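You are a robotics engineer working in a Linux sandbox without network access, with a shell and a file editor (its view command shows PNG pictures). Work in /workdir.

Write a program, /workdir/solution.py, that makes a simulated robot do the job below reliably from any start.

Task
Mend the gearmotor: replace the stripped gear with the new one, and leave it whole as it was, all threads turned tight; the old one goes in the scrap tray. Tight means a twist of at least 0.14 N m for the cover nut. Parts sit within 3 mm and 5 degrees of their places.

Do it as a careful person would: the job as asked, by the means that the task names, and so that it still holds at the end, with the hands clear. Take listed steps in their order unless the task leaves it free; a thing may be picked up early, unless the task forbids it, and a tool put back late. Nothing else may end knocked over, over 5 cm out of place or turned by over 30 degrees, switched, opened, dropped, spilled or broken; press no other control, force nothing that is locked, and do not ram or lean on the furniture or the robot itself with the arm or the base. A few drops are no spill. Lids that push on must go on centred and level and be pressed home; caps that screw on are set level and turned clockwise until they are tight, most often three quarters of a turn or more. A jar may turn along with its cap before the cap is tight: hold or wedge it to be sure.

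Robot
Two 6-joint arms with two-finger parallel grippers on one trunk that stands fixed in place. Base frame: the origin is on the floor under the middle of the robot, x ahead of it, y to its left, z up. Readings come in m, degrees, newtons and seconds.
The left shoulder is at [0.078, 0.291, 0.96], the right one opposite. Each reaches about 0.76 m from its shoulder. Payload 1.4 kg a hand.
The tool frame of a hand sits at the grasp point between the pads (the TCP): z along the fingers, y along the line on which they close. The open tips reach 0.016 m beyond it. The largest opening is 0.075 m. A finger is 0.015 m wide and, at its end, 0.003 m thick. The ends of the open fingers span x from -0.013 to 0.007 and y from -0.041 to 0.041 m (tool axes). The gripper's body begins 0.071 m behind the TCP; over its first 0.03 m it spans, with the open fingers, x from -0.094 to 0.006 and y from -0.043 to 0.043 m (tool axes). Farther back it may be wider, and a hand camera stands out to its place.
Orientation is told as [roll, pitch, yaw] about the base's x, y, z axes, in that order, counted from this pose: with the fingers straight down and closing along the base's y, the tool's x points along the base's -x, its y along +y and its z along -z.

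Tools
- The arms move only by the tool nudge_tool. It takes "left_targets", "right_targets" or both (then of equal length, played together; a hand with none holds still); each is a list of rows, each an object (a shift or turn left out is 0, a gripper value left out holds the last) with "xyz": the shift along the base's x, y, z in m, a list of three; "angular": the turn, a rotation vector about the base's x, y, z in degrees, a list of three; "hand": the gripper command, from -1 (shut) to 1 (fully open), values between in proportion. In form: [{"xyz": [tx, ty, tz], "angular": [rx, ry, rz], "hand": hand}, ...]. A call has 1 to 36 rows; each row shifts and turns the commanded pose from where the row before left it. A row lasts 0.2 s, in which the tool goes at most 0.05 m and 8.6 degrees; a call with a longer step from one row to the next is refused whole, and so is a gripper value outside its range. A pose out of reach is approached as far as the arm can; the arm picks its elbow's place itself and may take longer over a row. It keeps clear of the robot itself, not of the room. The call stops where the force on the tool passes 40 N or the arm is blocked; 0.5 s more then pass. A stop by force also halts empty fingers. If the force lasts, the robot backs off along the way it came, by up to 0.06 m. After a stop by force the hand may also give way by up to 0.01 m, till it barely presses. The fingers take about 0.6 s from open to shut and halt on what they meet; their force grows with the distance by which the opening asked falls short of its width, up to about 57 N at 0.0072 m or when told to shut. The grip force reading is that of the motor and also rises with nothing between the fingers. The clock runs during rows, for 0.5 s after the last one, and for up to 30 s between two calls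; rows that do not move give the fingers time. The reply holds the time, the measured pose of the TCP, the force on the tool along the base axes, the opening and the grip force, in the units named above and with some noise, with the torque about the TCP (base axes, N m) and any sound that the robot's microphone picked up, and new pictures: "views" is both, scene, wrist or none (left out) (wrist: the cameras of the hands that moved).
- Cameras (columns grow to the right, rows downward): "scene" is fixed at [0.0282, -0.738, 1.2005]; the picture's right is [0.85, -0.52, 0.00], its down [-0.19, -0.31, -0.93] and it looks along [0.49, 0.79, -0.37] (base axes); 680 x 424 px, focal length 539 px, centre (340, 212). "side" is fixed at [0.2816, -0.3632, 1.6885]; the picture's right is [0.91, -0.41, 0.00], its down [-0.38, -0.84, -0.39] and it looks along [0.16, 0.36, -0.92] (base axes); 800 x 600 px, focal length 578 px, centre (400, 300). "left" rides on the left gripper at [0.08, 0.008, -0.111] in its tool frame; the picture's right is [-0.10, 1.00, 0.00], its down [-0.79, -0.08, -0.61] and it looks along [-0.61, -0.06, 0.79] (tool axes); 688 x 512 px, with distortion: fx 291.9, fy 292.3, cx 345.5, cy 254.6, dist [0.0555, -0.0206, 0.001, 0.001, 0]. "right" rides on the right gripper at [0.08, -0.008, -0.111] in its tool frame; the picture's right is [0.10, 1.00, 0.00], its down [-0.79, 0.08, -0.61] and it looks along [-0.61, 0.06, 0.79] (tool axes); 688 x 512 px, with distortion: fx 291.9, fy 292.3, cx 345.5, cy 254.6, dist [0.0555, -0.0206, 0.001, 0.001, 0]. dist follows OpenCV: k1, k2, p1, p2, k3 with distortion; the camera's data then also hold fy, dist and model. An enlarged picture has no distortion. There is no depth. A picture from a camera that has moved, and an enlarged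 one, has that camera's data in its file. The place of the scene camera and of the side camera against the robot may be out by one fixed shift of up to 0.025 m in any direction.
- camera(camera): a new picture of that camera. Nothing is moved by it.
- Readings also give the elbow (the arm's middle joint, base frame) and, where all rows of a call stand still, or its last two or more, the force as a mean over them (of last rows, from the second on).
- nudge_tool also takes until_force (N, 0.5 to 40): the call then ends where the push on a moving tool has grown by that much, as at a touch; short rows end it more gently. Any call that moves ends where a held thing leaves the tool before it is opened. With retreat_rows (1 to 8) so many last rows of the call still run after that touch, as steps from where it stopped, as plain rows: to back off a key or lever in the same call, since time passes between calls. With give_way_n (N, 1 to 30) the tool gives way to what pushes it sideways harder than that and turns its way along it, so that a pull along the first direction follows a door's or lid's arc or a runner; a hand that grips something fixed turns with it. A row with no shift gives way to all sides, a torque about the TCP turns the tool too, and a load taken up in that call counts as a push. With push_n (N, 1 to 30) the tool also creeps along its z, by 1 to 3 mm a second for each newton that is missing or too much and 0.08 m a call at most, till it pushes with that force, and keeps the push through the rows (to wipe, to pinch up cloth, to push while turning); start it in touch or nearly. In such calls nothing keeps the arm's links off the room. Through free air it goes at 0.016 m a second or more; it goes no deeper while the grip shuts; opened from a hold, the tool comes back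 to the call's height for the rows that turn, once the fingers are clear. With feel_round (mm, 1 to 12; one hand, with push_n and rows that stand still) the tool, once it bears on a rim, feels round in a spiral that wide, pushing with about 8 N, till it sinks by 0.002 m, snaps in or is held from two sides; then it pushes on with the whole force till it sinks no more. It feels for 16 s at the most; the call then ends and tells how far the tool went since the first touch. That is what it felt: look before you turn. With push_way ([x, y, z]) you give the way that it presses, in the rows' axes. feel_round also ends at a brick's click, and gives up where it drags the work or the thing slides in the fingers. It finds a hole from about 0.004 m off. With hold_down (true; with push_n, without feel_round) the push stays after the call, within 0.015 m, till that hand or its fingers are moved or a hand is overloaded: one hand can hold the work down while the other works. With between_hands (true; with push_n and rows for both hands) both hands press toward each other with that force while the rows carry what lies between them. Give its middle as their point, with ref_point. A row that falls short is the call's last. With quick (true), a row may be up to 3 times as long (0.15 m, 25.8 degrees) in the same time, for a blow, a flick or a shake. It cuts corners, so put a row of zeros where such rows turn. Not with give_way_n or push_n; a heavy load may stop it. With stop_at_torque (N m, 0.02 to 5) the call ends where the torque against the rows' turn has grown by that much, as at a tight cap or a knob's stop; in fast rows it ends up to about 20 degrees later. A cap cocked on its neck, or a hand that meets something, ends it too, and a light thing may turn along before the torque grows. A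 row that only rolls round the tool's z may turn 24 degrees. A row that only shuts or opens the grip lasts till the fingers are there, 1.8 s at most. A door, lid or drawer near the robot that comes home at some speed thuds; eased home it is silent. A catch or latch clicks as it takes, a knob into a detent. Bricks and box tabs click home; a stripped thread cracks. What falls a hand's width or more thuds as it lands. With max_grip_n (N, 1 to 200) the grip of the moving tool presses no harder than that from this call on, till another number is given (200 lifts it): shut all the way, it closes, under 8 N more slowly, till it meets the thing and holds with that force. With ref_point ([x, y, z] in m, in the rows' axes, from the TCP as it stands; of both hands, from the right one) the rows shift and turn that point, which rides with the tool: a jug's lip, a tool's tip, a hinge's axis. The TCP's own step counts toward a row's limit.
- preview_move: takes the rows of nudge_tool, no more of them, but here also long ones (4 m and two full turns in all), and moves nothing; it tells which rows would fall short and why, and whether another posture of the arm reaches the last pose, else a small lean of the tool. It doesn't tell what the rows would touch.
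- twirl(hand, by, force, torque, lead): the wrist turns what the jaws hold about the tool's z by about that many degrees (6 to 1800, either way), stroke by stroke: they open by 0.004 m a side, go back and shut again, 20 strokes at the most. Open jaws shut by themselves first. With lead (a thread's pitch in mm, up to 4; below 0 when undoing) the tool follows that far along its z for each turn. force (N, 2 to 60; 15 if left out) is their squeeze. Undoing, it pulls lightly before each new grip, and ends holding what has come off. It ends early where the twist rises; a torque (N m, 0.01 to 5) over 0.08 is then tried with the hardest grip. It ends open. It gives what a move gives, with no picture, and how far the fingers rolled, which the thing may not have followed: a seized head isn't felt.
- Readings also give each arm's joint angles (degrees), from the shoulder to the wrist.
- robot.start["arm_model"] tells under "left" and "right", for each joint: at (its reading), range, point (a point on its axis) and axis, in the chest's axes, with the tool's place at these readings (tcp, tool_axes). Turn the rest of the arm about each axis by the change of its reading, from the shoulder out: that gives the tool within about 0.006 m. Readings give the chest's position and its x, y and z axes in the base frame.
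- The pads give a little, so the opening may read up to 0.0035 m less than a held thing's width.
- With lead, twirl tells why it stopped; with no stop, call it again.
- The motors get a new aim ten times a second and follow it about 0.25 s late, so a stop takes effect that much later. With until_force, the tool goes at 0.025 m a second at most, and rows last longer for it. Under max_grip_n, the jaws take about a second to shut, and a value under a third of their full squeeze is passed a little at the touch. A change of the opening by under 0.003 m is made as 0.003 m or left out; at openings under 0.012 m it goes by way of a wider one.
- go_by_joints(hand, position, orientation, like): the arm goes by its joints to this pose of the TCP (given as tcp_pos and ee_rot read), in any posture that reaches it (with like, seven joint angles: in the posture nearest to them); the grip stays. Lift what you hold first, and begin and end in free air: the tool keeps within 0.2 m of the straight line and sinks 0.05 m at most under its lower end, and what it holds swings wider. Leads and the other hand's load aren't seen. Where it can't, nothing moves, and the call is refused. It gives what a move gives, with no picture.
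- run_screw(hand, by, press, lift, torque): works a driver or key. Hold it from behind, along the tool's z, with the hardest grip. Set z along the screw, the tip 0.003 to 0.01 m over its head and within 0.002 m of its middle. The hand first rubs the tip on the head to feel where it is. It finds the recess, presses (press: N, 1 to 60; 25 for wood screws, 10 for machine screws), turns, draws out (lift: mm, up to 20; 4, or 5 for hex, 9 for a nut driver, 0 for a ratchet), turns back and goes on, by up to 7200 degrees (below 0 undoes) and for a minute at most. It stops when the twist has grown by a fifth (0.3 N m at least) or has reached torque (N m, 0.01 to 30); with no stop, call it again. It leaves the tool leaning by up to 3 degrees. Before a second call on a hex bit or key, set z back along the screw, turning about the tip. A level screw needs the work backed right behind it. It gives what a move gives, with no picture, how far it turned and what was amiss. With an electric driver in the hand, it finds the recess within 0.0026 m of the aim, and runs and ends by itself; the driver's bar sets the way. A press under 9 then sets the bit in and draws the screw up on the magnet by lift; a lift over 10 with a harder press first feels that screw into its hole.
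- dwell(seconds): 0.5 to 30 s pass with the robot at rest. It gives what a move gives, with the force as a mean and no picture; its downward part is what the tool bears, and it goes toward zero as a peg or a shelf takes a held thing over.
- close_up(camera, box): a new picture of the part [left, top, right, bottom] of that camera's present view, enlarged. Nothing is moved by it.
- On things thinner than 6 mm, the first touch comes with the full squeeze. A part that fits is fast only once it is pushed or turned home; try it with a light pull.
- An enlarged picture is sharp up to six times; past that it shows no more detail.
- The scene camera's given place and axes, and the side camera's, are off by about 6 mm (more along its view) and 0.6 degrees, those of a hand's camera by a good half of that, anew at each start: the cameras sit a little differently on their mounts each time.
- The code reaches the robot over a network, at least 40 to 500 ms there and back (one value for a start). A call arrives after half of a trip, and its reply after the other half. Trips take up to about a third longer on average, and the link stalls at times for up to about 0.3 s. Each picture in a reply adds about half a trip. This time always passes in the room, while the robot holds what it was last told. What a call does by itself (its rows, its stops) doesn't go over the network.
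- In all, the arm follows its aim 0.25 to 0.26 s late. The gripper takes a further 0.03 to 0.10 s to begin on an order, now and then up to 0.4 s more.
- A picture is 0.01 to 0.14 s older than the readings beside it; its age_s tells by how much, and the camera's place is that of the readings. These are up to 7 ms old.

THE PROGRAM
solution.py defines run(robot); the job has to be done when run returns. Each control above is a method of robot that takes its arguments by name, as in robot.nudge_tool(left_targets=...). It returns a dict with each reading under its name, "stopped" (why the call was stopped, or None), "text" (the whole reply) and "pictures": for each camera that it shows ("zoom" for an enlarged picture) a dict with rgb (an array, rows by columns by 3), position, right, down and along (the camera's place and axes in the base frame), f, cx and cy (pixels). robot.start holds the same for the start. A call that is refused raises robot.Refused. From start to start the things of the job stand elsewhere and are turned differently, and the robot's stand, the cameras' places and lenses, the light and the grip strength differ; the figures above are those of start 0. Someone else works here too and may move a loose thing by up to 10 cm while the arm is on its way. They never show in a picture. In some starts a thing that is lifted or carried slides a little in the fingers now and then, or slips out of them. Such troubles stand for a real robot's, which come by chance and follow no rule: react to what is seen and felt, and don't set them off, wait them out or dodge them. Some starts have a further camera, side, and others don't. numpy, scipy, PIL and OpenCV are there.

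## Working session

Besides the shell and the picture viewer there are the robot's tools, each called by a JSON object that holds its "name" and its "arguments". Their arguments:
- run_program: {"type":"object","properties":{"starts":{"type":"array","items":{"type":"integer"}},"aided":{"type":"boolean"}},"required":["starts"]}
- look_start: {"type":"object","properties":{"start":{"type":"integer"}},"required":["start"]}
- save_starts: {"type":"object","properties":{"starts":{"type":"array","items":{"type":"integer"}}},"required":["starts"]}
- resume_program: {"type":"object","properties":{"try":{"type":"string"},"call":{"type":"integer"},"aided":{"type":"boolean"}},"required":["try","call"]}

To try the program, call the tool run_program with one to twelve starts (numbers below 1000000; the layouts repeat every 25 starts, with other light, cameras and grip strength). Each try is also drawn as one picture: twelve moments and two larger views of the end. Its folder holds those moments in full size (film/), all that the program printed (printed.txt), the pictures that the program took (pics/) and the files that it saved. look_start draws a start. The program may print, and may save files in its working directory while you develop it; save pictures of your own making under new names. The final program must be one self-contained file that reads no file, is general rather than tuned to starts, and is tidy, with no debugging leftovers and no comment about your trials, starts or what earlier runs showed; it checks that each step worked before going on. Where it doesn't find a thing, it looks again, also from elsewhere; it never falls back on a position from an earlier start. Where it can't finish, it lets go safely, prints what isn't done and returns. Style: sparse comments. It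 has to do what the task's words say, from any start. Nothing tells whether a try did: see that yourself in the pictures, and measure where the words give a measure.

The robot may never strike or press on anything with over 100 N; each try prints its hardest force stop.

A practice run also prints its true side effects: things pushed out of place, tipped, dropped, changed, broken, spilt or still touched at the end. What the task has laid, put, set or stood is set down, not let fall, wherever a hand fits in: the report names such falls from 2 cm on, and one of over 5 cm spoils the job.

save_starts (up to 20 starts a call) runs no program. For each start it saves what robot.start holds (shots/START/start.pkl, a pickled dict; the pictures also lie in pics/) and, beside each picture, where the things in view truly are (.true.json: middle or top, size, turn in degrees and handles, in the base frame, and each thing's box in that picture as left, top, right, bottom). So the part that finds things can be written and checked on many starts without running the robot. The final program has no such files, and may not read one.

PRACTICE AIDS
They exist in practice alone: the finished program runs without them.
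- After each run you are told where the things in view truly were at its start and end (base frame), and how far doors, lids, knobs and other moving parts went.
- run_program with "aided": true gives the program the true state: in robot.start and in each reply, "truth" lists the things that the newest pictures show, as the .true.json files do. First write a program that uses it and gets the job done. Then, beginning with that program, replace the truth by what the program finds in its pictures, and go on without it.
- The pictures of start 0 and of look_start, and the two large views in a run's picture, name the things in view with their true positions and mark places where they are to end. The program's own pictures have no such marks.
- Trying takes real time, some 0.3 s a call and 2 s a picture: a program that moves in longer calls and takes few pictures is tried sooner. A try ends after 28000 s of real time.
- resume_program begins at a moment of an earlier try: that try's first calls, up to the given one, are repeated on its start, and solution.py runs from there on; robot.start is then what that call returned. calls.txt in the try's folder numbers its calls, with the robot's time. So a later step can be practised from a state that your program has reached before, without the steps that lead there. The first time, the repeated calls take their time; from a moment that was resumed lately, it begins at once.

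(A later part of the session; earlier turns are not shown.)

```bash
cd /workdir; sed -n 620,1220p solution.py
```

```text
        return low, high

    def slack(self, T):
        """Roughly how many degrees the pose is clear of the arm's limits, the robot and the poses it fell short of."""
        q = self.joints_for(T)
        low, high = self.limits(q)
        inward = -q[0] * np.sign(self.chain.base[1])
        return min((q - low).min(), (high - q).min(), q[2] - 37, 2.5 * (high[3] - q[3]) - 4, 68 - inward,
                   *(norm((q - barred)[:4]) - 8 for barred in self.barred))

    @property
    def tool(self):
        return self.truth(self.q)

    @property
    def tips(self):
        return apply(self.tool, TIP)

    @property
    def load(self):
        return self.tool @ self.hold

    def eye(self, view=None):
        return self.truth(self.q if view is None else view.q) @ self.camera

    def rates(self, q, frame):
        """How a twist of a seen thing, in its own frame, follows from the arm's errors."""
        def seen(e):
            return inv(self.truth(q, e)) @ frame
        back = inv(seen(self.error))
        return np.array([untwist(back @ seen(self.error + 0.01 * e)) for e in np.eye(18)]).T / 0.01

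    def forget(self, view):
        """The play in the joints changes as they travel."""
        keep = np.r_[np.ones(12), np.full(6, 0.9 * np.exp(-norm(view.q - self.fixed_at) / 60))]
        self.doubt = self.doubt * np.outer(keep, keep) + np.diag((1 - keep ** 2) * self.DOUBT ** 2)
        self.error, self.fixed_at = self.error * keep, view.q

    def spread(self, view, frame):
        """The covariance of a known frame's pose in the view."""
        rates = self.rates(view.q, frame)
        return rates @ self.doubt @ rates.T + np.diag([0.3] * 3 + [0.1] * 3) ** 2

    def learn(self, view, frame, seen, info):
        """Correct the arm's errors, given the pose in the camera of a thing whose frame is known."""
        noise = np.linalg.inv(info) + np.diag([0.03] * 3 + [0.02] * 3) ** 2
        before = self.error.copy()
        for _ in range(3):
            rates = self.rates(view.q, frame)
            gain = self.doubt @ rates.T @ np.linalg.inv(rates @ self.doubt @ rates.T + noise)
            miss = untwist(inv(inv(self.eye(view)) @ frame) @ seen)
            self.error = before + gain @ (miss + rates @ (self.error - before))
        self.doubt, self.anchored = self.doubt - gain @ rates @ self.doubt, True

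    # Moving

    def follow(self, steps, rest=1, **options):
        """One row for each step: a true pose, an opening, or both. The commands lead the joints by their friction."""
        rows, q, longest = [], self.q, 3 if options.get('quick') else 1
        for step in steps:
            T, opening = step if isinstance(step, tuple) else (step, None) if np.ndim(step) else (None, step)
            row = {} if opening is None else {'hand': float(np.clip(opening / 37.5 - 1, -1, 1))}
            if T is None:
                rows.append(row)
                continue
            goal = self.joints_for(T)
            goal = np.clip(goal, *self.limits(goal))
            moves = np.abs(goal - q) > 0.06
            self.lead, q = moves * np.sign(goal - q) * FRICTION, np.where(moves, goal, q)
            T = self.chain.frames(q + self.lead)[0]
            shift, turn = (T[:3, 3] - self.command[:3, 3]) / 1000, turn_of(T[:3, :3] @ self.command[:3, :3].T)
            parts = int(max(norm(shift) / 0.049, norm(turn) / 8.55) / longest) + 1
            rows += [dict(row, xyz=(shift / parts).tolist(), angular=(turn / parts).tolist()) for _ in range(parts)]
            self.command = T
        rows += [{} for _ in range(rest)]
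        for first in range(0, len(rows), 36):
            self.note(self.robot.nudge_tool(**{self.side + '_targets': rows[first:first + 36]}, **options))
            if 'as far as the arm can' in self.reply['text']:
                self.barred.append(q)
            if self.reply['stopped'] or 'as far as the arm can' in self.reply['text']:
                self.command = self.reading.copy()
                raise Trouble(self.reply['stopped'] or f'the {self.side} arm fell short')
        if norm((self.command - self.reading)[:3, 3]) > 30:
            raise Trouble(f'the {self.side} arm is held back')
        if self.held is not None and not self.grips(self.held):
            raise Trouble(f'the {self.held.name} slipped out')

    def grips(self, part):
        return part.width - 3.5 < self.width < part.width + 2.5

    def open(self, opening):
        """Ease off and open the fingers."""
        self.held, start = None, self.tool
        self.follow([shifted(start, 0.3 * Z), (shifted(start, 0.4 * Z), opening)], rest=2)

    def trim(self, gain=0.3):
        """After a move through free air, take up what the joints lag beyond their friction."""
        command = self.chain.joints(self.command)
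        excess = command - self.q - self.lead
        if norm(self.force) < 6:
            self.command = self.chain.frames(command - gain * excess)[0]

    def line(self, start, goal, speed):
        shift, turn = goal[:3, 3] - start[:3, 3], turn_of(goal[:3, :3] @ start[:3, :3].T)
        count = int(max(norm(shift) / (0.2 * speed), norm(turn) / 6)) + 1
        return [pose(start[:3, 3] + shift * s, rot(turn * s) @ start[:3, :3]) for s in np.arange(1, count + 1) / count]

    def sweep(self, start, goal, speed):
        """A path by the joints that keeps the height between that of both ends."""
        q0, q1 = self.joints_for(start), self.joints_for(goal)
        count = int(max(norm(goal[:3, 3] - start[:3, 3]) / (0.2 * speed), np.abs(q1 - q0).max() / 7)) + 1
        steps = []
        for s in np.arange(1, count + 1) / count:
            s = 0.7 * s + 0.15 * (1 - np.cos(np.pi * s))
            steps.append(self.truth(q0 + s * (q1 - q0)))
            steps[-1][2, 3] = start[2, 3] + s * (goal[2, 3] - start[2, 3])
        return steps

    def go(self, T, speed=60.0, **options):
        self.follow(self.line(self.tool, T, speed), **options)

    def glide(self, T, height=4.0):
        """Steps onto a pose from a little over it. The hand turns about its load or its fingertips meanwhile,
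        so that no joint sticks and each takes up its play on the same side every time."""
        goal, at = self.joints_for(T), apply(T, TIP if self.held is None else apply(self.hold, self.held.bore))

        def off(turn, share):
            return pose(at + share * height * Z, rot(share * rot(Z * goal[0]) @ turn)) @ shifted(T, -at)

        def ease(turn):
            return np.abs(self.joints_for(off(turn, 1)) - goal).min() - 9 * (self.slack(off(turn, 1)) < 1)

        turn = max(np.array(list(itertools.product([1.5], (-1.6, -0.8, 0.8, 1.6), (-1.5, 1.5)))), key=ease)
        return [off(turn, share) for share in (1, 1, 0.6, 0.25, 0)]

    def miss(self, T):
        return apply(T, TIP) - self.tips

    def place(self, T, within=1.2, speed=50.0, tries=3):
        """Move through free air until the fingertips are at the pose."""
        for _ in range(tries):
            steps = self.glide(T)
            self.follow(self.line(self.tool, steps[0], speed) + steps[1:], rest=0)
            self.trim()
            if norm(self.miss(T) * [1, 1, 0.7]) < within:
                break

    # Seeing

    def steady(self):
        """Wait till the arm has stopped swinging."""
        for _ in range(4):
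            before = self.reading
            self.follow([])
            if norm((self.reading - before)[:3, 3]) < 1.0:
                return

    def look(self, centre=None, zoom=1.0):
        """A view from the hand, enlarged round a point of the room if one is given."""
        if centre is None:
            self.steady()
            view = self.whole = View(self.robot.camera(camera=self.side)['pictures'][self.side], self.whole.gain)
            view.balance()
        else:
            half = self.whole.size / zoom / 2
            middle = np.clip(self.whole.project(apply(inv(self.eye()), centre)), half, self.whole.size - half)
            box = [int(round(x)) for x in np.r_[middle - half, middle + half]]
            view = View(self.robot.close_up(camera=self.side, box=box)['pictures']['zoom'], self.whole.gain)
        view.q, view.width = self.q, self.width
        return view

    def in_view(self, view, but=None):
        """The hand and its load as bodies in the camera's frame."""
        bodies = [(finger_solids(view.width), inv(self.camera))]
        return bodies + ([(self.held.solids, inv(self.camera) @ self.hold)] if self.held not in (None, but) else [])

    def calibrate(self, views):
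        """Find the open fingertips in enlarged views, and with them the camera's true place on the hand."""
        solids, along = finger_solids(views[0].width, True), np.r_[6 * self.camera[:3, 2], 0, 0, 0]
        spread = np.diag([3.5] * 3 + [0.01] * 3) ** 2 + np.outer(along, along)
        fits = [track([view], solids, inv(self.camera), spread) for view in views]
        T, _, _, best = max(fits, key=lambda fit: fit[3])
        clear = [view for view, fit in zip(views, fits) if fit[3] > best - 0.08]
        self.camera = inv(track(clear, solids, T, spread, rough=False)[0])


# ---------------------------------------------------------------- the scene


def blobs(mask, least):
    _, _, stats, centres = cv2.connectedComponentsWithStats(mask.astype(np.uint8))
    return centres[1:][stats[1:, cv2.CC_STAT_AREA] >= least]


def filled(shape, points):
    """A mask of the points' convex hull."""
    return cv2.fillConvexPoly(np.zeros(shape, np.uint8), cv2.convexHull(np.rint(points).astype(np.int32)), 1)


def motor_guesses(view, eye):
    """Poses of the closed motor in the camera, from its two nuts and the bush between them."""
    tint = looks(cv2.blur(view.image, (3, 3)))
    rays = view.rays(blobs((tint[..., 1] < -0.17) & (np.abs(tint[..., 0] - 0.07) < 0.16), 15)[:30])
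    triples = np.array(list(itertools.permutations(range(len(rays)), 3)), int).reshape(-1, 3)
    guesses = {}
    for tilt in range(-12, 13, 2):
        tilted = eye @ pose(R=rot(X * tilt))
        a, b, c = (on_level(tilted, rays, BENCH + height)[k] for k, height in zip(triples.T, (108, 105, 108)))
        scale = 2 * POST / norm(c - a, axis=1)
        miss = norm((a + (c - a) * (POST + SHAFT) / (2 * POST) - b)[:, :2], axis=1)
        cost = ((scale - 1) / 0.08) ** 2 + (miss / 5) ** 2 + (tilt / 6) ** 2
        for k in np.flatnonzero(cost < 14):
            top = eye[:3, 3] + scale[k] * ((a[k] + c[k]) / 2 - eye[:3, 3])
            guesses.setdefault(k, []).append((cost[k], inv(tilted) @ pose(top - 108 * Z, rot(Z * yaw_of(c[k] - a[k])))))
    return [T for _, T in sorted((min(tilts, key=rank) for tilts in guesses.values()), key=rank)[:8]]


class Scene:
    """The motor, the parts and a map of the bench."""

    CELL = 4.0

    def __init__(self):
        self.motor, self.frame = None, frame_solids()
        self.frame_points = np.vstack([solid.rim() for solid in self.frame])
        self.nuts, self.cover, self.tray = [nut('first nut', -POST), nut('second nut', POST)], cover(), tray()
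        self.old, self.new = gear('stripped gear', BROWN, 0, 19.0), gear('new gear', WHITE, 0, 19.25)
        self.gears = [gear('black gear', BLACK, 1, 19.9), gear('blue gear', BLUE, 2, 20.7),
                      gear('gold gear', BRASS, 3, 21.5, 14.0), gear('output gear', STEEL, 4, 22.3)]
        self.new.seated = False
        self.parts = [*self.nuts, self.cover, self.old, self.new, *self.gears, self.tray]
        x, y = np.meshgrid(np.arange(40, 900, self.CELL), np.arange(-800, 800, self.CELL), indexing='ij')
        self.cells = np.dstack([x, y, np.full(x.shape, BENCH)])
        self.mat, self.low = np.zeros(x.shape, bool), np.zeros(x.shape, bool)
        self.terrain = np.zeros((0, 3))

    @property
    def back(self):
        return self.motor[:3, 1] * np.sign(self.motor[:3, 1] @ self.motor[:3, 3])

    def where(self, part):
        return shifted(self.motor @ part.home, Z * part.rise) if part.seated else part.T

    def bodies(self, motor, eye, but=None):
        """The parts in a camera's frame, given the motor's pose in it."""
        seated = [(p.solids, motor @ shifted(p.home, Z * p.rise)) for p in self.parts if p.seated and p is not but]
        loose = [p for p in self.parts if not p.seated and p.T is not None and p is not but]
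        return seated + [(p.solids, inv(eye) @ p.T) for p in loose]

    def fit_motor(self, arm, views, prior, spread):
        hand, eye = arm.in_view(views[0]), arm.eye(views[0])
        T, info, _, met = track(views, self.frame, prior, spread, lambda T: hand + self.bodies(T, eye))
        return T, info, met

    def anchor(self, arm, views):
        """Find the motor in an arm's views without knowing where it is."""
        spread = np.diag([5.0] * 3 + [4.0, 3.0, 2.0]) ** 2
        spread = pose_spread(spread, 100 * Z)
        fits = [(*self.fit_motor(arm, [view], guess, spread), view)
                for view in views for guess in motor_guesses(view, arm.eye(view))]
        fits = [fit for fit in fits if fit[2] > 0.6]
        if not fits:
            return False
        T, info, _, view = max(fits, key=lambda fit: fit[2])
        if self.motor is None:
            eye = arm.eye(view)
            seen = eye @ T
            level = swing(seen[:3, 2], Z)
            centre = eye[:3, 3] + level @ (seen[:3, 3] - eye[:3, 3])
            self.motor = pose([*centre[:2], BENCH], level @ seen[:3, :3])
        arm.forget(view)
        arm.learn(view, self.motor, T, info)
        return True

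    def fix(self, arm, views):
        """Correct the arm's errors by the motor, where enough of it shows."""
        view = views[0]
        arm.forget(view)
        prior = inv(arm.eye(view)) @ self.motor
        if view.inside(view.project(apply(prior, self.frame_points))).mean() < 0.2:
            return
        fits = []
        for wider in (1, 9):
            spread = wider * arm.spread(view, self.motor)
            T, info, met = self.fit_motor(arm, views, prior, spread)
            jump = untwist(inv(prior) @ T)
            fits.append((met * (jump @ np.linalg.solve(spread, jump) < 100), wider, T, info - np.linalg.inv(spread)))
            if fits[-1][0] > 0.55:
                break
        met, wider, T, info = max(fits, key=lambda fit: fit[0] - 0.015 * fit[1])
        if met > 0.45:
            arm.doubt = arm.doubt * np.sqrt(wider)
            arm.learn(view, self.motor, T, info + 1e-4 * np.eye(6))

    # The loose parts

    def around(self, arm, view, part=None):
        """All known bodies but one in a view's frame."""
        eye = arm.eye(view)
        motor = inv(eye) @ self.motor
        return arm.in_view(view, part) + [(self.frame, motor), ([STAND], inv(eye))] + self.bodies(motor, eye, part)

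    def sight(self, arm, views, part, guess, spread):
        """Fit a part to views near a guess. Returns how well its edges bear it out (0..1), and its pose."""
        eye, others = arm.eye(views[0]), self.around(arm, views[0], part)
        spread = np.diag(np.array(spread, float) * [1, 1, 1, 1, 1, 1 if part.radius > 50 else 0.001]) ** 2
< truncated lines 307-339 >
...dden(self, part, T, eye):
        """The share of a part that the motor's frame or the robot's stand hides from a camera."""
        sights = apply(T, part.points[::5]) - eye[:3, 3]
        depth, _ = cast([(self.frame, self.motor), ([STAND], np.eye(4))], eye[:3, 3], unit(sights))
        return np.mean(depth < norm(sights, axis=1) - 3)

    def on_pin(self, arm, views, part):
        """How well the views bear out a part on its pin or stud, and how high it stands over its seat."""
        home, others = inv(arm.eye(views[0])) @ self.motor @ part.home, self.around(arm, views[0], part)
        spread = np.diag([0.5, 0.5, 2.0, 0.5, 0.5, 0.5]) ** 2
        fits = [track(views, part.solids, home @ pose(Z * rise), spread, lambda T: others)
                for rise in np.arange(0, part.entry, 6)]
        fits = [(met, (inv(home) @ T)[2, 3]) for T, _, met, _ in fits]
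        mark, rise = max(fits, key=lambda fit: fit[0] - 0.02 * abs(fit[1]))
        return mark, max(0.0, rise)

    def patches(self, arm, view, part, level=0.0):
        """Poses on a level where a view shows a patch of the part's colour and size, each with a mark up to 1."""
        pixels = np.dstack(np.meshgrid(np.arange(1.5, view.size[0], 4), np.arange(1.5, view.size[1], 4)))
        depth, stuff = cast(self.around(arm, view, part), np.zeros(3), view.rays(pixels.reshape(-1, 2)))
        akin = next(kin for kin in ([STEEL, WHITE], [BRASS, BROWN], [part.stuff]) if part.stuff in kin)
        depth = np.where(np.isin(stuff, akin), 1.0, np.minimum(depth, 5000)).astype(np.float32)
        depth = cv2.erode(depth.reshape(pixels.shape[:2]), np.ones((2, 2)))
        seen = apply(inv(arm.eye(view)), self.cells + Z * (level + part.middle))
        pixel = view.project(seen)
        shows = view.inside(pixel) & (view.sample(pixel / 4 - 0.4, depth) > norm(seen, axis=-1) - 15)
        shows &= seen[..., 2] > 0.5 * norm(seen, axis=-1)
        like = view.sample(pixel, view.likeness(part.stuff)) * shows
        local, behind = np.abs(apply(inv(self.motor), self.cells)), (self.cells - self.motor[:3, 3]) @ self.back
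        allowed = (local[..., 0] < 135) & (local[..., 1] < (35 if level else 60))
        charted = self.gaps(self.mat | self.low) < min(part.radius, 50) + 16
        allowed |= (level == 0) & charted & (norm(local, axis=-1) < 560) & (behind < 200)
        found, size = [], int(part.radius / self.CELL) + 5
        for turn in range(0, 360 if part is self.cover else 180, 10) if part.radius > 50 else (0,):
            corners = (rot(Z * turn) @ part.points.T).T[:, 1::-1] / self.CELL + size
            foot = filled((2 * size + 1,) * 2, corners).astype(np.float32)
            ring = cv2.dilate(foot, np.ones((9, 9))) - cv2.dilate(foot, np.ones((3, 3)))
            inner, outer = ([cv2.filter2D(a.astype(np.float32), -1, k / k.sum()) for a in (like, shows)]
                            for k in (foot, ring))
            mark = allowed * (inner[0] / (0.75 * inner[1] + 0.25) - outer[0] / (outer[1] + 0.1))
            peaks = np.argwhere((mark > 0.25) & (mark == cv2.dilate(mark, np.ones((size, size)))))
            found += [(mark[i, j], pose(self.cells[i, j] + Z * level, rot(Z * turn))) for i, j in peaks]
        return sorted(found, key=lambda patch: -patch[0])

    # The bench

    def chart(self, view, eye):
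        """Mark the cells of the bench that show bare in a view."""
        seen = apply(inv(eye), self.cells)
        pixel = view.project(seen)
        kernel = np.ones((3, 3))
        bare = cv2.erode(cv2.morphologyEx(view.mat().astype(np.uint8), cv2.MORPH_CLOSE, kernel), kernel)
        shows = view.inside(pixel) & (seen[..., 2] > 0.5 * norm(seen, axis=-1))
        self.mat |= shows & (view.sample(pixel, bare.astype(np.float32)) > 0.5)

    def still_bare(self, arm, view, cells):
        """Whether nothing has come to lie on these cells; what has is taken off the chart."""
        seen = apply(inv(arm.eye(view)), self.cells[cells])
        pixel = view.project(seen)
        shows = view.inside(pixel, 4) & (cast(self.around(arm, view), np.zeros(3), unit(seen))[0] > norm(seen, axis=1))
        covered = shows & (view.sample(pixel[None], view.mat().astype(np.float32))[0] < 0.5)
        if covered.sum() < max(8, 0.08 * shows.sum()):
            return True
        self.mat[cells] &= ~covered
        return False

    def footprint(self, part, T, margin=0.0):
        cells = (apply(T, part.points)[:, 1::-1] - self.cells[0, 0, 1::-1]) / self.CELL
        return self.gaps(filled(self.mat.shape, cells) > 0) <= margin

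    def gaps(self, free):
        return self.CELL * cv2.distanceTransform((~free).astype(np.uint8), cv2.DIST_L2, 5)

    def raise_terrain(self):
        """What isn't bare bench or a known thing counts as a heap that gets higher toward its middle."""
        local = apply(inv(self.motor), self.cells)
        behind = (self.cells - self.motor[:3, 3]) @ self.back
        known = (np.abs(local[..., 0]) < 136) & (np.abs(behind) < 50) | self.low
        hull = filled(self.mat.shape, cv2.findNonZero(self.mat.astype(np.uint8)))
        free = self.mat | known | (cv2.erode(hull, np.ones((5, 5))) == 0) & (behind < 0)
        gap = self.gaps(free)
        count, label = cv2.connectedComponents((~free).astype(np.uint8))
        deep = np.array([gap[label == k].max(initial=0) for k in range(count)])[label] > 45
        height = np.where(deep, np.minimum(1.5 * gap + 5, 280), np.minimum(gap + 2, 22))
        keep = ~free & (gap < 200) & ((gap < 40) | (np.indices(gap.shape) % 2 == 0).all(0))
        self.terrain = np.vstack([(self.cells + height[..., None] * Z)[keep], STAND_POINTS])

    def obstacles(self, near, but=()):
        things = [apply(self.where(p), p.points) for p in self.parts if p not in but and self.where(p) is not None]
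        points = np.vstack([self.terrain, apply(self.motor, self.frame_points), *things])
        return points[norm(points[:, :2] - near[:2], axis=1) < 200]


# ---------------------------------------------------------------- handling

CRUISE = BENCH + 128
PITCHES = (-35, -25, -12, 0, 15, 30, 45)
CANTS = (0, -5, 5, -10, 10, -15, 15)
LOOKOUTS = ((-38, 330), (-15, 400, 215), (15, 330), (50, 270), (25, 250))
FAR_LOOKOUTS = ((0, 400, 38), (10, 460, 32), (25, 380, 30), (-15, 340, 42))


def turned(T, heading):
    """The pose of a round part, spun about its own axis to a heading."""
    return pose(T[:3, 3], swing(Z, T[:3, 2]) @ rot(Z * heading))


class Hands:
    """Moving the arms about, and finding, taking and setting down parts. A hold is a part's pose in the hand."""

    def __init__(self, robot):
        self.robot, self.scene = robot, Scene()
        self.arms, self.busy = [Arm(robot, 'left'), Arm(robot, 'right')], None

    @property
    def ready(self):
        return [arm for arm in self.arms if arm.anchored]

    def lookout(self, arm, azimuth, reach=290.0, height=245.0, pitch=8.0):
        azimuth *= np.sign(arm.chain.base[1])
        return hand_at(arm.chain.base * [1, 1, 0] + rot(Z * azimuth) @ [reach, 0, BENCH + height], azimuth, pitch)

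    def aloft(self, arm, T):
        """The pose, raised till the fingers and their load pass over the motor."""
        lowest = apply(T, TIP)[2] if arm.held is None else apply(T @ arm.hold, arm.held.points)[:, 2].min()
        return shifted(T, Z * max(0.0, CRUISE - lowest))

    def use(self, arm):
        """Only one arm is at work; the other one waits at its last lookout."""
        if self.busy not in (None, arm):
            self.travel(self.busy, self.lookout(self.busy, *LOOKOUTS[-1]), 200, exact=False)
        self.busy = arm

    def travel(self, arm, T, speed=150.0, opening=None, exact=True):
        """Go up, over and down to a pose."""
        start, (T, *last) = arm.tool, arm.glide(T) if exact else [T]
        if norm((T - start)[:2, 3]) < 8 and norm(turn_of(T[:3, :3] @ start[:3, :3].T)) < 8:
            steps = arm.line(start, T, speed / 2)
        else:
            up, over = self.aloft(arm, start), self.aloft(arm, T)
            steps = arm.line(start, up, speed / 2) + [up] * int(up[2, 3] > start[2, 3] + 5) + arm.sweep(up, over, speed)
            if over[2, 3] > T[2, 3] + 1:
                steps += [over] + arm.line(over, T, speed / 2)
        if opening is not None:
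            steps[len(steps) // 2] = (steps[len(steps) // 2], opening)
        arm.follow(steps + last, rest=int(not exact))
        arm.trim()

    # Choosing how to hold

    def holds(self, part):
        return [inv(hand_at(Z * (part.height + 5 * np.sin(np.radians(pitch))), heading, pitch))
                for pitch in (0, 10, 20, 30, 40) for heading in ((0, 180) if part is self.scene.cover else (0,))]

    def way(self, arm, part, T, hold, cants=(0,)):
        """The best turn for a part at T in this hold, with a mark that is negative if it won't do."""
        scene, facing = self.scene, yaw_of(self.scene.back)
        points, best = None, (-9.0, T)
        headings = facing + np.arange(-165, 181, 15)
        if part.fallen:  # across the arm, where the wrist can lean far to either side
            headings = yaw_of(T[:3, 3] - arm.chain.base) + np.array([-100, -85, -70, 70, 85, 100])
        turns = [T] if part is scene.cover else [turned(T, heading) for heading in headings]
        for turn, cant in itertools.product(turns, cants):
            G = turn @ part.canted(cant)
            H = G @ inv(hold)
            high = shifted(H, Z * max(0.0, CRUISE - T[2, 3]))
            slack = min(arm.slack(H), arm.slack(high) + 5)
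            if slack < 1:
                continue
            points = scene.obstacles(T[:3, 3], [part]) if points is None else points
            clear = min(hand_clearance(H, part.width + 11, points), hand_clearance(high, part.width + 11, points) - 5)
            hidden = scene.hidden(part, T, shifted(H, 15 * Z) @ arm.camera)
            askance = abs(wrap(yaw_of(-H[:3, 0]) - facing)) / 300 + angle_between(H[:3, 2], -Z) / 200
            cramped = max(0.0, 1 - hand_clearance(H, part.width + 11, STAND_POINTS) / 25)
            mark = min(slack / 16, 1) + min(clear / 8, 1) - askance - (hidden + cramped) / 2 - abs(cant) / 30
            best = max(best, (mark if clear > 1 else min(mark, 0) + clear - 1.5, G), key=rank)
        return best

    def stroke(self, arm, nut, hold, margin=4.0):
        """The longest range of headings through which a nut can be turned on its stud."""
        T = self.scene.motor @ nut.home
        points, runs = self.scene.obstacles(T[:3, 3], self.scene.nuts + [self.scene.cover]), [[0]]
        headings = yaw_of(T[:3, 3] - arm.chain.base) + np.arange(-140, 141, 5)
        poses = [turned(T, heading) @ inv(hold) for heading in headings]
        good = [min(arm.slack(H), arm.slack(shifted(H, 25 * Z)) + 5) > margin and hand_clearance(H, 30, points) > 5
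                for H in poses]
        runs += [[heading for _, heading in run] for fine, run in itertools.groupby(zip(good, headings), rank) if fine]
        run = max(runs, key=len)
        return run[0], run[-1]

    def mark(self, arm, part, T, hold, cants):
        if part in self.scene.nuts and T[2, 3] > BENCH + POST_TOP:
            low, high = self.stroke(arm, part, hold, 9.0)
            return (high - low - 30 - 1.5 * angle_between(hold[2, :3], -Z)) / 100
        return self.way(arm, part, T, hold, cants)[0]

    def choose(self, part, places, arms=None, cants=(0,)):
        """The mark, arm and hold that serve best at all the places."""
        options = [(min(self.mark(arm, part, T, hold, cants) for T in places), arm, hold)
                   for arm in arms or self.ready for hold in self.holds(part)]
        return max(options, key=lambda option: option[0] + 0.15 * (option[1] is self.busy and option[0] > 0))

    def spot(self, part, holds, near):
        """A free place on the bench that each (arm, hold) can serve, or None."""
        scene = self.scene
        taken = ~scene.mat
        for other in scene.parts:
            for T in (other.berth, None if other.seated else other.T):
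                if T is not None and other is not part:
                    taken = taken | scene.footprint(other, T)
        room = scene.gaps(taken)
        long = part is scene.cover
        cells = scene.cells[::3, ::3][room[::3, ::3] > (14 if long else part.radius) + 20]
        cost = norm(cells[:, :2] - near[:2], axis=1) + 2 * np.maximum(0, (cells - scene.motor[:3, 3]) @ scene.back)
        best = (np.inf, None)
        for k in np.argsort(cost)[:1500]:
            for turn in (0, -30, 30, -60, 60, 90) if long else (0,):
                T = pose(cells[k], rot(Z * turn) @ scene.motor[:3, :3])
                price = cost[k] + abs(turn)
                if price > best[0]:
                    continue
                under = np.rint((apply(T, part.points)[:, :2] - scene.cells[0, 0, :2]) / scene.CELL).astype(int)
                if room[tuple(np.clip(under, 0, np.array(room.shape) - 1).T)].min() > 16:
                    mark = min(self.way(arm, part, T, hold)[0] for arm, hold in holds)
                    if mark > 0:
                        best = min(best, (price + 250 * (2 - mark), T), key=rank)
            if cost[k] + 40 > best[0]:
                break
        return best[1]

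    # Looking

    def close_view(self, arm, part, T):
        middle, field = apply(T, Z * part.middle), np.clip(6 * part.radius - 15, 55, 115)
        return arm.look(middle, np.clip(norm(middle - arm.eye()[:3, 3]) / field, 1.3, 4))

    def look(self, arm, part, T):
        """A close and a whole view of a part's place. They also correct the arm by the motor."""
        views = [arm.look(), self.close_view(arm, part, T)]
        self.scene.fix(arm, views)
        return views if part.radius > 50 else views[::-1]

    def check_place(self, arm, part, close):
        """See that a loose part is where it is thought to be, and correct that. A close hand shades its colour."""
        scene = self.scene
        views = self.look(arm, part, scene.where(part))
        if part.seated or scene.hidden(part, part.T, arm.eye()) > 0.6:
            return
        spread = (3, 3, 1.5, 1, 1, 2) if close else (5, 5, 2, 1, 1, 4)
        mark, T = scene.recognise(arm, views, part, part.T, spread, part.dropped or not part.square)
        if mark < 0.42 or not (close and mark > 0.6 or scene.tinted(arm, views[0], part, T)):
            part.decoys.append(part.T[:3, 3])
            part.lose(part.T)
            raise Trouble(f'the {part.name} is not where it was')
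        if angle_between(T[:3, 2], part.T[:3, 2]) > 22:
            self.locate(part, T)
            raise Trouble(f'the {part.name} lies otherwise than it seemed')
        part.T = T

    def check_hold(self, arm, pushed=False):
        """See how the part lies in the fingers. A push may have tipped it, but only a clear view can tell."""
        part = arm.held
        views = self.look(arm, part, arm.load)
```

```bash
cd /workdir; sed -n 1220,1530p solution.py
```

```text
        views = self.look(arm, part, arm.load)
        for spread, need in (((2, 2, 1.5, 1, 3 if pushed else 1, 2), 0.7), ((2, 2, 1.5, 0.3, 0.3, 2), 0.35),
                             ((0.2 * part.radius + 2, 3, 4, 6, 8, 3), 0.5)):
            mark, T = self.scene.sight(arm, views, part, arm.load, spread)
            if mark > need:
                arm.hold = inv(arm.tool) @ T
                return
        raise Trouble(f'the {part.name} has shifted in the fingers')

    def check_seat(self, arm, part):
        """See that a part that was let go sits right down in its place."""
        home = self.scene.motor @ part.home
        mark, part.rise = self.scene.on_pin(arm, self.look(arm, part, home), part)
        if mark < 0.35:
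            part.lose(home, True)
            raise Trouble(f'the {part.name} is not in its place')
        if not part.at_home:
            raise Trouble(f'the {part.name} stands too high')
        part.rise = 0.0

    def spy(self, arm, view, part, present=False):
        """The mark and pose of the best likeness of a loose part in a view. A present view can be enlarged."""
        scene = self.scene
        patches = scene.patches(arm, view, part)[:3]
        if present and part is not scene.tray:
            patches += scene.patches(arm, view, part, DECK)[:1]
        spread = (12, 12, 1.5, 1, 1, 8) if part is scene.tray else (4, 4, 3, 5, 5, 5)
        fits = [(0.0, None)]
        for _, T in patches:
            if sum(norm(T[:3, 3] - decoy) < 12 for decoy in part.decoys) < 2:
                views = [self.close_view(arm, part, T), view] if present and part.radius < 50 else [view]
                mark, T = scene.recognise(arm, views, part, T, spread, True)
                fits.append((mark * scene.tinted(arm, views[0], part, T), T))
        return max(fits, key=rank)

    def vantage(self, point):
        """An arm and a pose from which its camera looks down on a point as steeply as it can, or None."""
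        options = []
        for arm, turn, lean in itertools.product(self.ready, (0, -40, 40, -75, 75), (8, 25)):
            out = rot(Z * yaw_of(point - arm.chain.base))
            R = out @ rot(-Y * lean) @ hand_turn(turn, 0)
            for short in range(-60, 300, 30):
                eye = np.r_[point[:2], BENCH + 300] - out @ (X * short + rot(Z * turn) @ X * 90)
                T = pose(eye - R @ arm.camera[:3, 3], R)
                column, row = arm.whole.project(apply(inv(T @ arm.camera), point)) / arm.whole.size
                fine = abs(column - 0.5) < 0.35 and 0.14 < row < 0.4 and arm.slack(T) > 2 and arm.joints_for(T)[2] < 120
                if fine and hand_clearance(T, 75, self.scene.obstacles(T[:3, 3])) > 20:
                    options.append((norm((eye - point)[:2]) + abs(turn) / 4 + 50 * (arm is not self.busy), arm, T))
        return min(options, key=rank)[1:] if options else None

    def inspect(self, point):
        """Look down on a point, and bring the chart up to date. Returns the arm and its view, or None."""
        vantage = self.vantage(point)
        if vantage is None:
            return None
        arm, T = vantage
        self.use(arm)
        self.travel(arm, T, 200, exact=False)
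        view = arm.look()
        self.scene.fix(arm, [view])
        self.scene.chart(view, arm.eye(view))
        self.scene.raise_terrain()
        return arm, view

    def find(self, part):
        """Search for a part, from where it was last seen outward."""
        scene = self.scene
        last = scene.motor[:3, 3] + 70 * scene.back if part.last is None else part.last[:3, 3]
        points = [apply(scene.motor, X * u) + behind * scene.back
                  for u in range(-260, 521, 130) for behind in (70, -110, -240)]
        points = [last] + sorted(points, key=lambda point: norm(point - last))
        for count, point in enumerate(2 * points):
            if count == len(points):
                part.decoys, part.dropped = [], True
            try:
                seen = self.inspect(point)
            except Trouble:
                continue
            if seen is None:
                continue
            arm, view = seen
            mark, T = self.spy(arm, view, part, True)
            if point is last and part.home is not None and norm((last - apply(scene.motor, part.home[:3, 3]))[:2]) < 12:
                seated, rise = scene.on_pin(arm, [self.close_view(arm, part, scene.motor @ part.home), view], part)
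                if seated > max(mark, 0.55):
                    part.seated, part.square, part.fallen = True, True, False
                    part.rise = min(rise, THREAD_START) if part in scene.nuts else rise
                    return
            if mark > 0.55:
                self.locate(part, T)
                return
        raise Lost(f'the {part.name} is nowhere to be seen')

    def locate(self, part, T):
        tilt = angle_between(T[:3, 2], Z)
        part.square, part.fallen = part is self.scene.tray or tilt < 4 and T[2, 3] < BENCH + 3, tilt > 35
        part.T = pose([*T[:2, 3], BENCH], rot(Z * yaw_of(T[:3, 0]))) if part.square else T
        self.scene.low |= self.scene.footprint(part, T, 8)
        self.scene.raise_terrain()

    def survey(self):
        """Find the motor, the new gear and the tray, calibrate the arms and chart the bench."""
        scene, views = self.scene, {arm: [] for arm in self.arms}
        for arm in self.arms:
            arm.go(shifted(arm.tool, Z * max(0.0, BENCH + 220 - arm.tips[2])), 100)
            self.travel(arm, self.lookout(arm, *LOOKOUTS[-1]), 200, 75, exact=False)
        for arm in self.arms:
            close = []
            for lookout in LOOKOUTS:
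                self.travel(arm, self.lookout(arm, *lookout), 220, exact=False)
                views[arm].append(arm.look())
                close.append(arm.look(apply(arm.tool, 8 * Z), 2.6))
            arm.calibrate(close)
            scene.anchor(arm, views[arm])
        for (turn, reach, pitch), arm in itertools.product(FAR_LOOKOUTS, self.arms):
            if not arm.anchored:
                base = arm.chain.base
                azimuth = -30 if scene.motor is None else yaw_of(scene.motor[:3, 3] - base) * np.sign(base[1])
                self.use(arm)
                self.travel(arm, self.lookout(arm, max(azimuth + turn, -55), reach, 225, pitch), 200, exact=False)
                views[arm].append(arm.look())
                scene.anchor(arm, views[arm][-1:])
        if scene.motor is None:
            raise Lost('the gearmotor is nowhere to be seen')
        seen = [(arm, view) for arm in self.ready for view in views[arm]]
        for arm, view in seen:
            scene.fix(arm, [view])
        for arm, view in seen:
            scene.chart(view, arm.eye(view))
        scene.raise_terrain()
        seen += filter(None, [self.inspect(apply(scene.motor, X * u) + 70 * scene.back) for u in (-60, 60)])
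        for part in (scene.tray, scene.new):
            mark, T = max((self.spy(arm, view, part) for arm, view in seen), key=rank)
            if mark > 0.55:
                self.locate(part, T)
            else:
                self.find(part)

    # Taking and setting down

    def take(self, arm, part, hold, cants=(0,)):
        def facing(T):
            return T if part is self.scene.cover else turned(T, yaw_of(G[:3, 0]))

        G = self.way(arm, part, self.scene.where(part), hold, cants)[1]
        grasp = inv(facing(self.scene.where(part))) @ G @ inv(hold)
        self.seize(arm, part, hold, lambda T: facing(T) @ grasp)

    def seize(self, arm, part, hold, grasp):
        """Close in on a part and lift it. The grasp gives the hand's pose for the part's, which each look corrects."""
        def over(height):
            return shifted(grasp(self.scene.where(part)), Z * height)

        self.use(arm)
        self.travel(arm, self.aloft(arm, over(25)), opening=part.width + 11, exact=False)
        self.check_place(arm, part, False)
        arm.place(over(20), 9, 80)
        self.check_place(arm, part, True)
        arm.place(over(0))
        arm.follow([0.0])
        self.lift(arm, part, over(0) @ hold)

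    def confirm(self, arm, part):
        """Shut fingers that don't hold the part leave its place in doubt."""
        if not arm.grips(part):
            part.lose(self.scene.where(part), True)
            raise Trouble(f'the fingers missed the {part.name}')

    def lift(self, arm, part, T):
        """Raise the gripped part from its pose, straight up while it is on a pin."""
        self.confirm(arm, part)
        arm.held, arm.hold = part, inv(arm.tool) @ T
        guided, part.seated, part.T, part.rise, part.decoys = part.seated, False, None, 0.0, []
        start = arm.tool
        if guided:
            arm.go(shifted(start, Z * (part.entry + 5)), 25)
        arm.go(self.aloft(arm, start), 60)

    def hover(self, arm, T):
        """Carry the load to over a pose, and look."""
        self.travel(arm, self.aloft(arm, self.way(arm, arm.held, T, arm.hold)[1] @ inv(arm.hold)), exact=False)
        view = arm.look()
        self.scene.fix(arm, [view])
        return view

    def set_down(self, arm, T):
        """Lower the load till what lies under it takes it over."""
        part = arm.held
        G = self.way(arm, part, T, arm.hold)[1]
        self.travel(arm, shifted(G, 8 * Z) @ inv(arm.hold))
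        for depth in (5, 9, 13, 17):
            arm.go(shifted(G, -depth * Z) @ inv(arm.hold), 20)
            if arm.load[2, 3] > G[2, 3] - depth + 2:
                break
        part.T, part.square, part.berth = pose([*arm.load[:2, 3], G[2, 3]], G[:3, :3]), True, None
        arm.open(part.width + 11)
        arm.go(shifted(arm.tool, 30 * Z))
        if part.fallen:
            part.lose(part.T, True)

    def put_aside(self, arm, holds, near):
        """Set the load on a free place."""
        part, scene = arm.held, self.scene
        for _ in range(4):
            T, part.berth = self.spot(part, holds, near) if part.berth is None else part.berth, None
            if T is None:
                raise Trouble(f'there is no free place for the {part.name}')
            if scene.still_bare(arm, self.hover(arm, T), scene.footprint(part, T, 8)):
                break
        self.set_down(arm, T)

    # Standing a fallen part up

    def astride(self, part, heading, pitch, T):
        """The hand's pose across the girth of a part at T, as deep as the bench allows."""
        H = pose(apply(T, part.core), hand_turn(heading, pitch)) @ pose(5 * Z - TIP)
        return shifted(H, Z * max(0.0, BENCH + 2 - apply(H, HAND_POINTS)[:, 2].min()))

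    def turn_over(self, part):
        """Take a fallen part with the hand leaning one way, and set it down leaning the other way."""
        T, options = part.T, []
        points, level = self.scene.obstacles(T[:3, 3], [part]), angle_between(T[:3, 2], -Z) < 15
        for arm, turn, pitch in itertools.product(self.ready, range(0, 360, 20 if level else 180), PITCHES):
            heading = yaw_of(T[:3, 2]) + turn
            H = self.astride(part, heading, pitch, T)
            slack = min(arm.slack(H), arm.slack(self.aloft(arm, H)) + 5, 15)
            if slack > 2 and hand_clearance(H, part.width + 11, points) > 2:
                for then in PITCHES:
                    end = hand_at(0, 0, then)
                    G = end @ inv(H) @ T
                    lowest = np.vstack([apply(G, part.points), apply(end, HAND_POINTS)])[:, 2].min()
                    hold = inv(end) @ pose([*apply(G, part.core)[:2], lowest])
                    cost = angle_between(G[:3, 2], Z) + (abs(pitch) + abs(then)) / 20 - slack / 3
                    options.append((cost, arm, then, hold, functools.partial(self.astride, part, heading, pitch)))
        tried = set()
        for _, arm, then, hold, grasp in sorted(options, key=rank):
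            if (arm, then) not in tried:
                tried.add((arm, then))
                part.berth = self.spot(part, [(arm, hold)], T[:3, 3])
                if part.berth is not None:
                    self.seize(arm, part, hold, grasp)
                    return self.put_aside(arm, [(arm, hold)], T[:3, 3])
        part.lose(T)
        raise Trouble(f'the fallen {part.name} can\'t be reached')


# ---------------------------------------------------------------- the job

NUT_OPENING = 29.0
SNUG, TIGHT, FIRM = 0.1, 0.19, 0.34  # twists in N m, beyond that of the empty hand


def spiral(radius, pitch=1.0, step=0.9):
    points, angle = [], 4.0
    while pitch * angle < 2 * np.pi * radius:
        r = pitch * angle / (2 * np.pi)
        points.append(rot(Z * np.degrees(angle)) @ X * r)
        angle += min(step / r, 1.0)
    return points


class Job(Hands):
    """Fitting parts, turning nuts, and the order of it all."""

    def mount(self, arm):
        """Thread the held gear or cover onto its pin and lower it onto its seat."""
        part, scene = arm.held, self.scene
        G, entry = self.way(arm, part, scene.motor @ part.home, arm.hold)[1], part.entry

        def at(height, aside=0.0, turn=0.0):
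            return shifted(G, Z * height + aside) @ pose(part.bore, rot(Z * turn)) @ pose(-part.bore) @ inv(arm.hold)

        def height():
            return (apply(arm.load, part.bore) - G[:3, 3])[2]

        def waggle(level, swings):
            """Press to under a level, turning to and fro and drawing lengthwise, till the part sinks that far."""
            for by in swings:
                time = np.sign(by) * np.linspace(-1, 1, 60 * bool(by))
                steps = [at(level, 2.5 * t * scene.motor[:3, 0], by * np.sin(4 * np.pi * t)) for t in time]
                arm.follow(arm.line(arm.tool, at(level), 20) + steps + [at(level), at(level - 3)])
                if height() < level + (0.5 if level > 0 else 5):
                    return
            raise Trouble(f'the {part.name} would not go down')

        if part is scene.cover:  # from any closer it hides the motor's ends
            self.travel(arm, at(entry + 65), exact=False)
            scene.fix(arm, [arm.look()])
        self.travel(arm, at(entry + 11))
        for radius in (0, 3, 4, 4, 5):
            if radius > 3:
                arm.place(at(entry + 9), 9)
            if radius != 3:
                self.check_hold(arm, radius > 0)
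            steps = arm.glide(at(entry - 0.5), 4.5)
            arm.follow(arm.line(arm.tool, steps[0], 50) + steps[1:] + [at(entry - 3), at(entry - 5), at(entry - 7)])
            if radius and height() > entry - 4.5:
                arm.follow([at(entry - 4.5, aside) for aside in spiral(radius)] + [at(entry - 4.5), at(entry - 7)])
            if height() < entry - 4.5:
                break
            if not radius:  # the touch tells the part's true height, and so its distance from the camera
                sight = arm.hold[:3, 3] - arm.camera[:3, 3]
                arm.hold = shifted(arm.hold, sight * 0.7 * np.clip(entry - height(), -3, 3) / (arm.tool[2, :3] @ sight))
        else:
            raise Trouble(f'the {part.name} would not go onto its pin')
        if part is scene.cover:
            waggle(STUD_TOP - POST_TOP - 4, (0, 1.5, -2.5, 3, -2))
        waggle(-1, (0, 0.5, -1) if part is scene.cover else (0, 6, -10))
        part.seated = True
        arm.open(part.width + 11)
        arm.go(shifted(arm.tool, 22 * Z))
```

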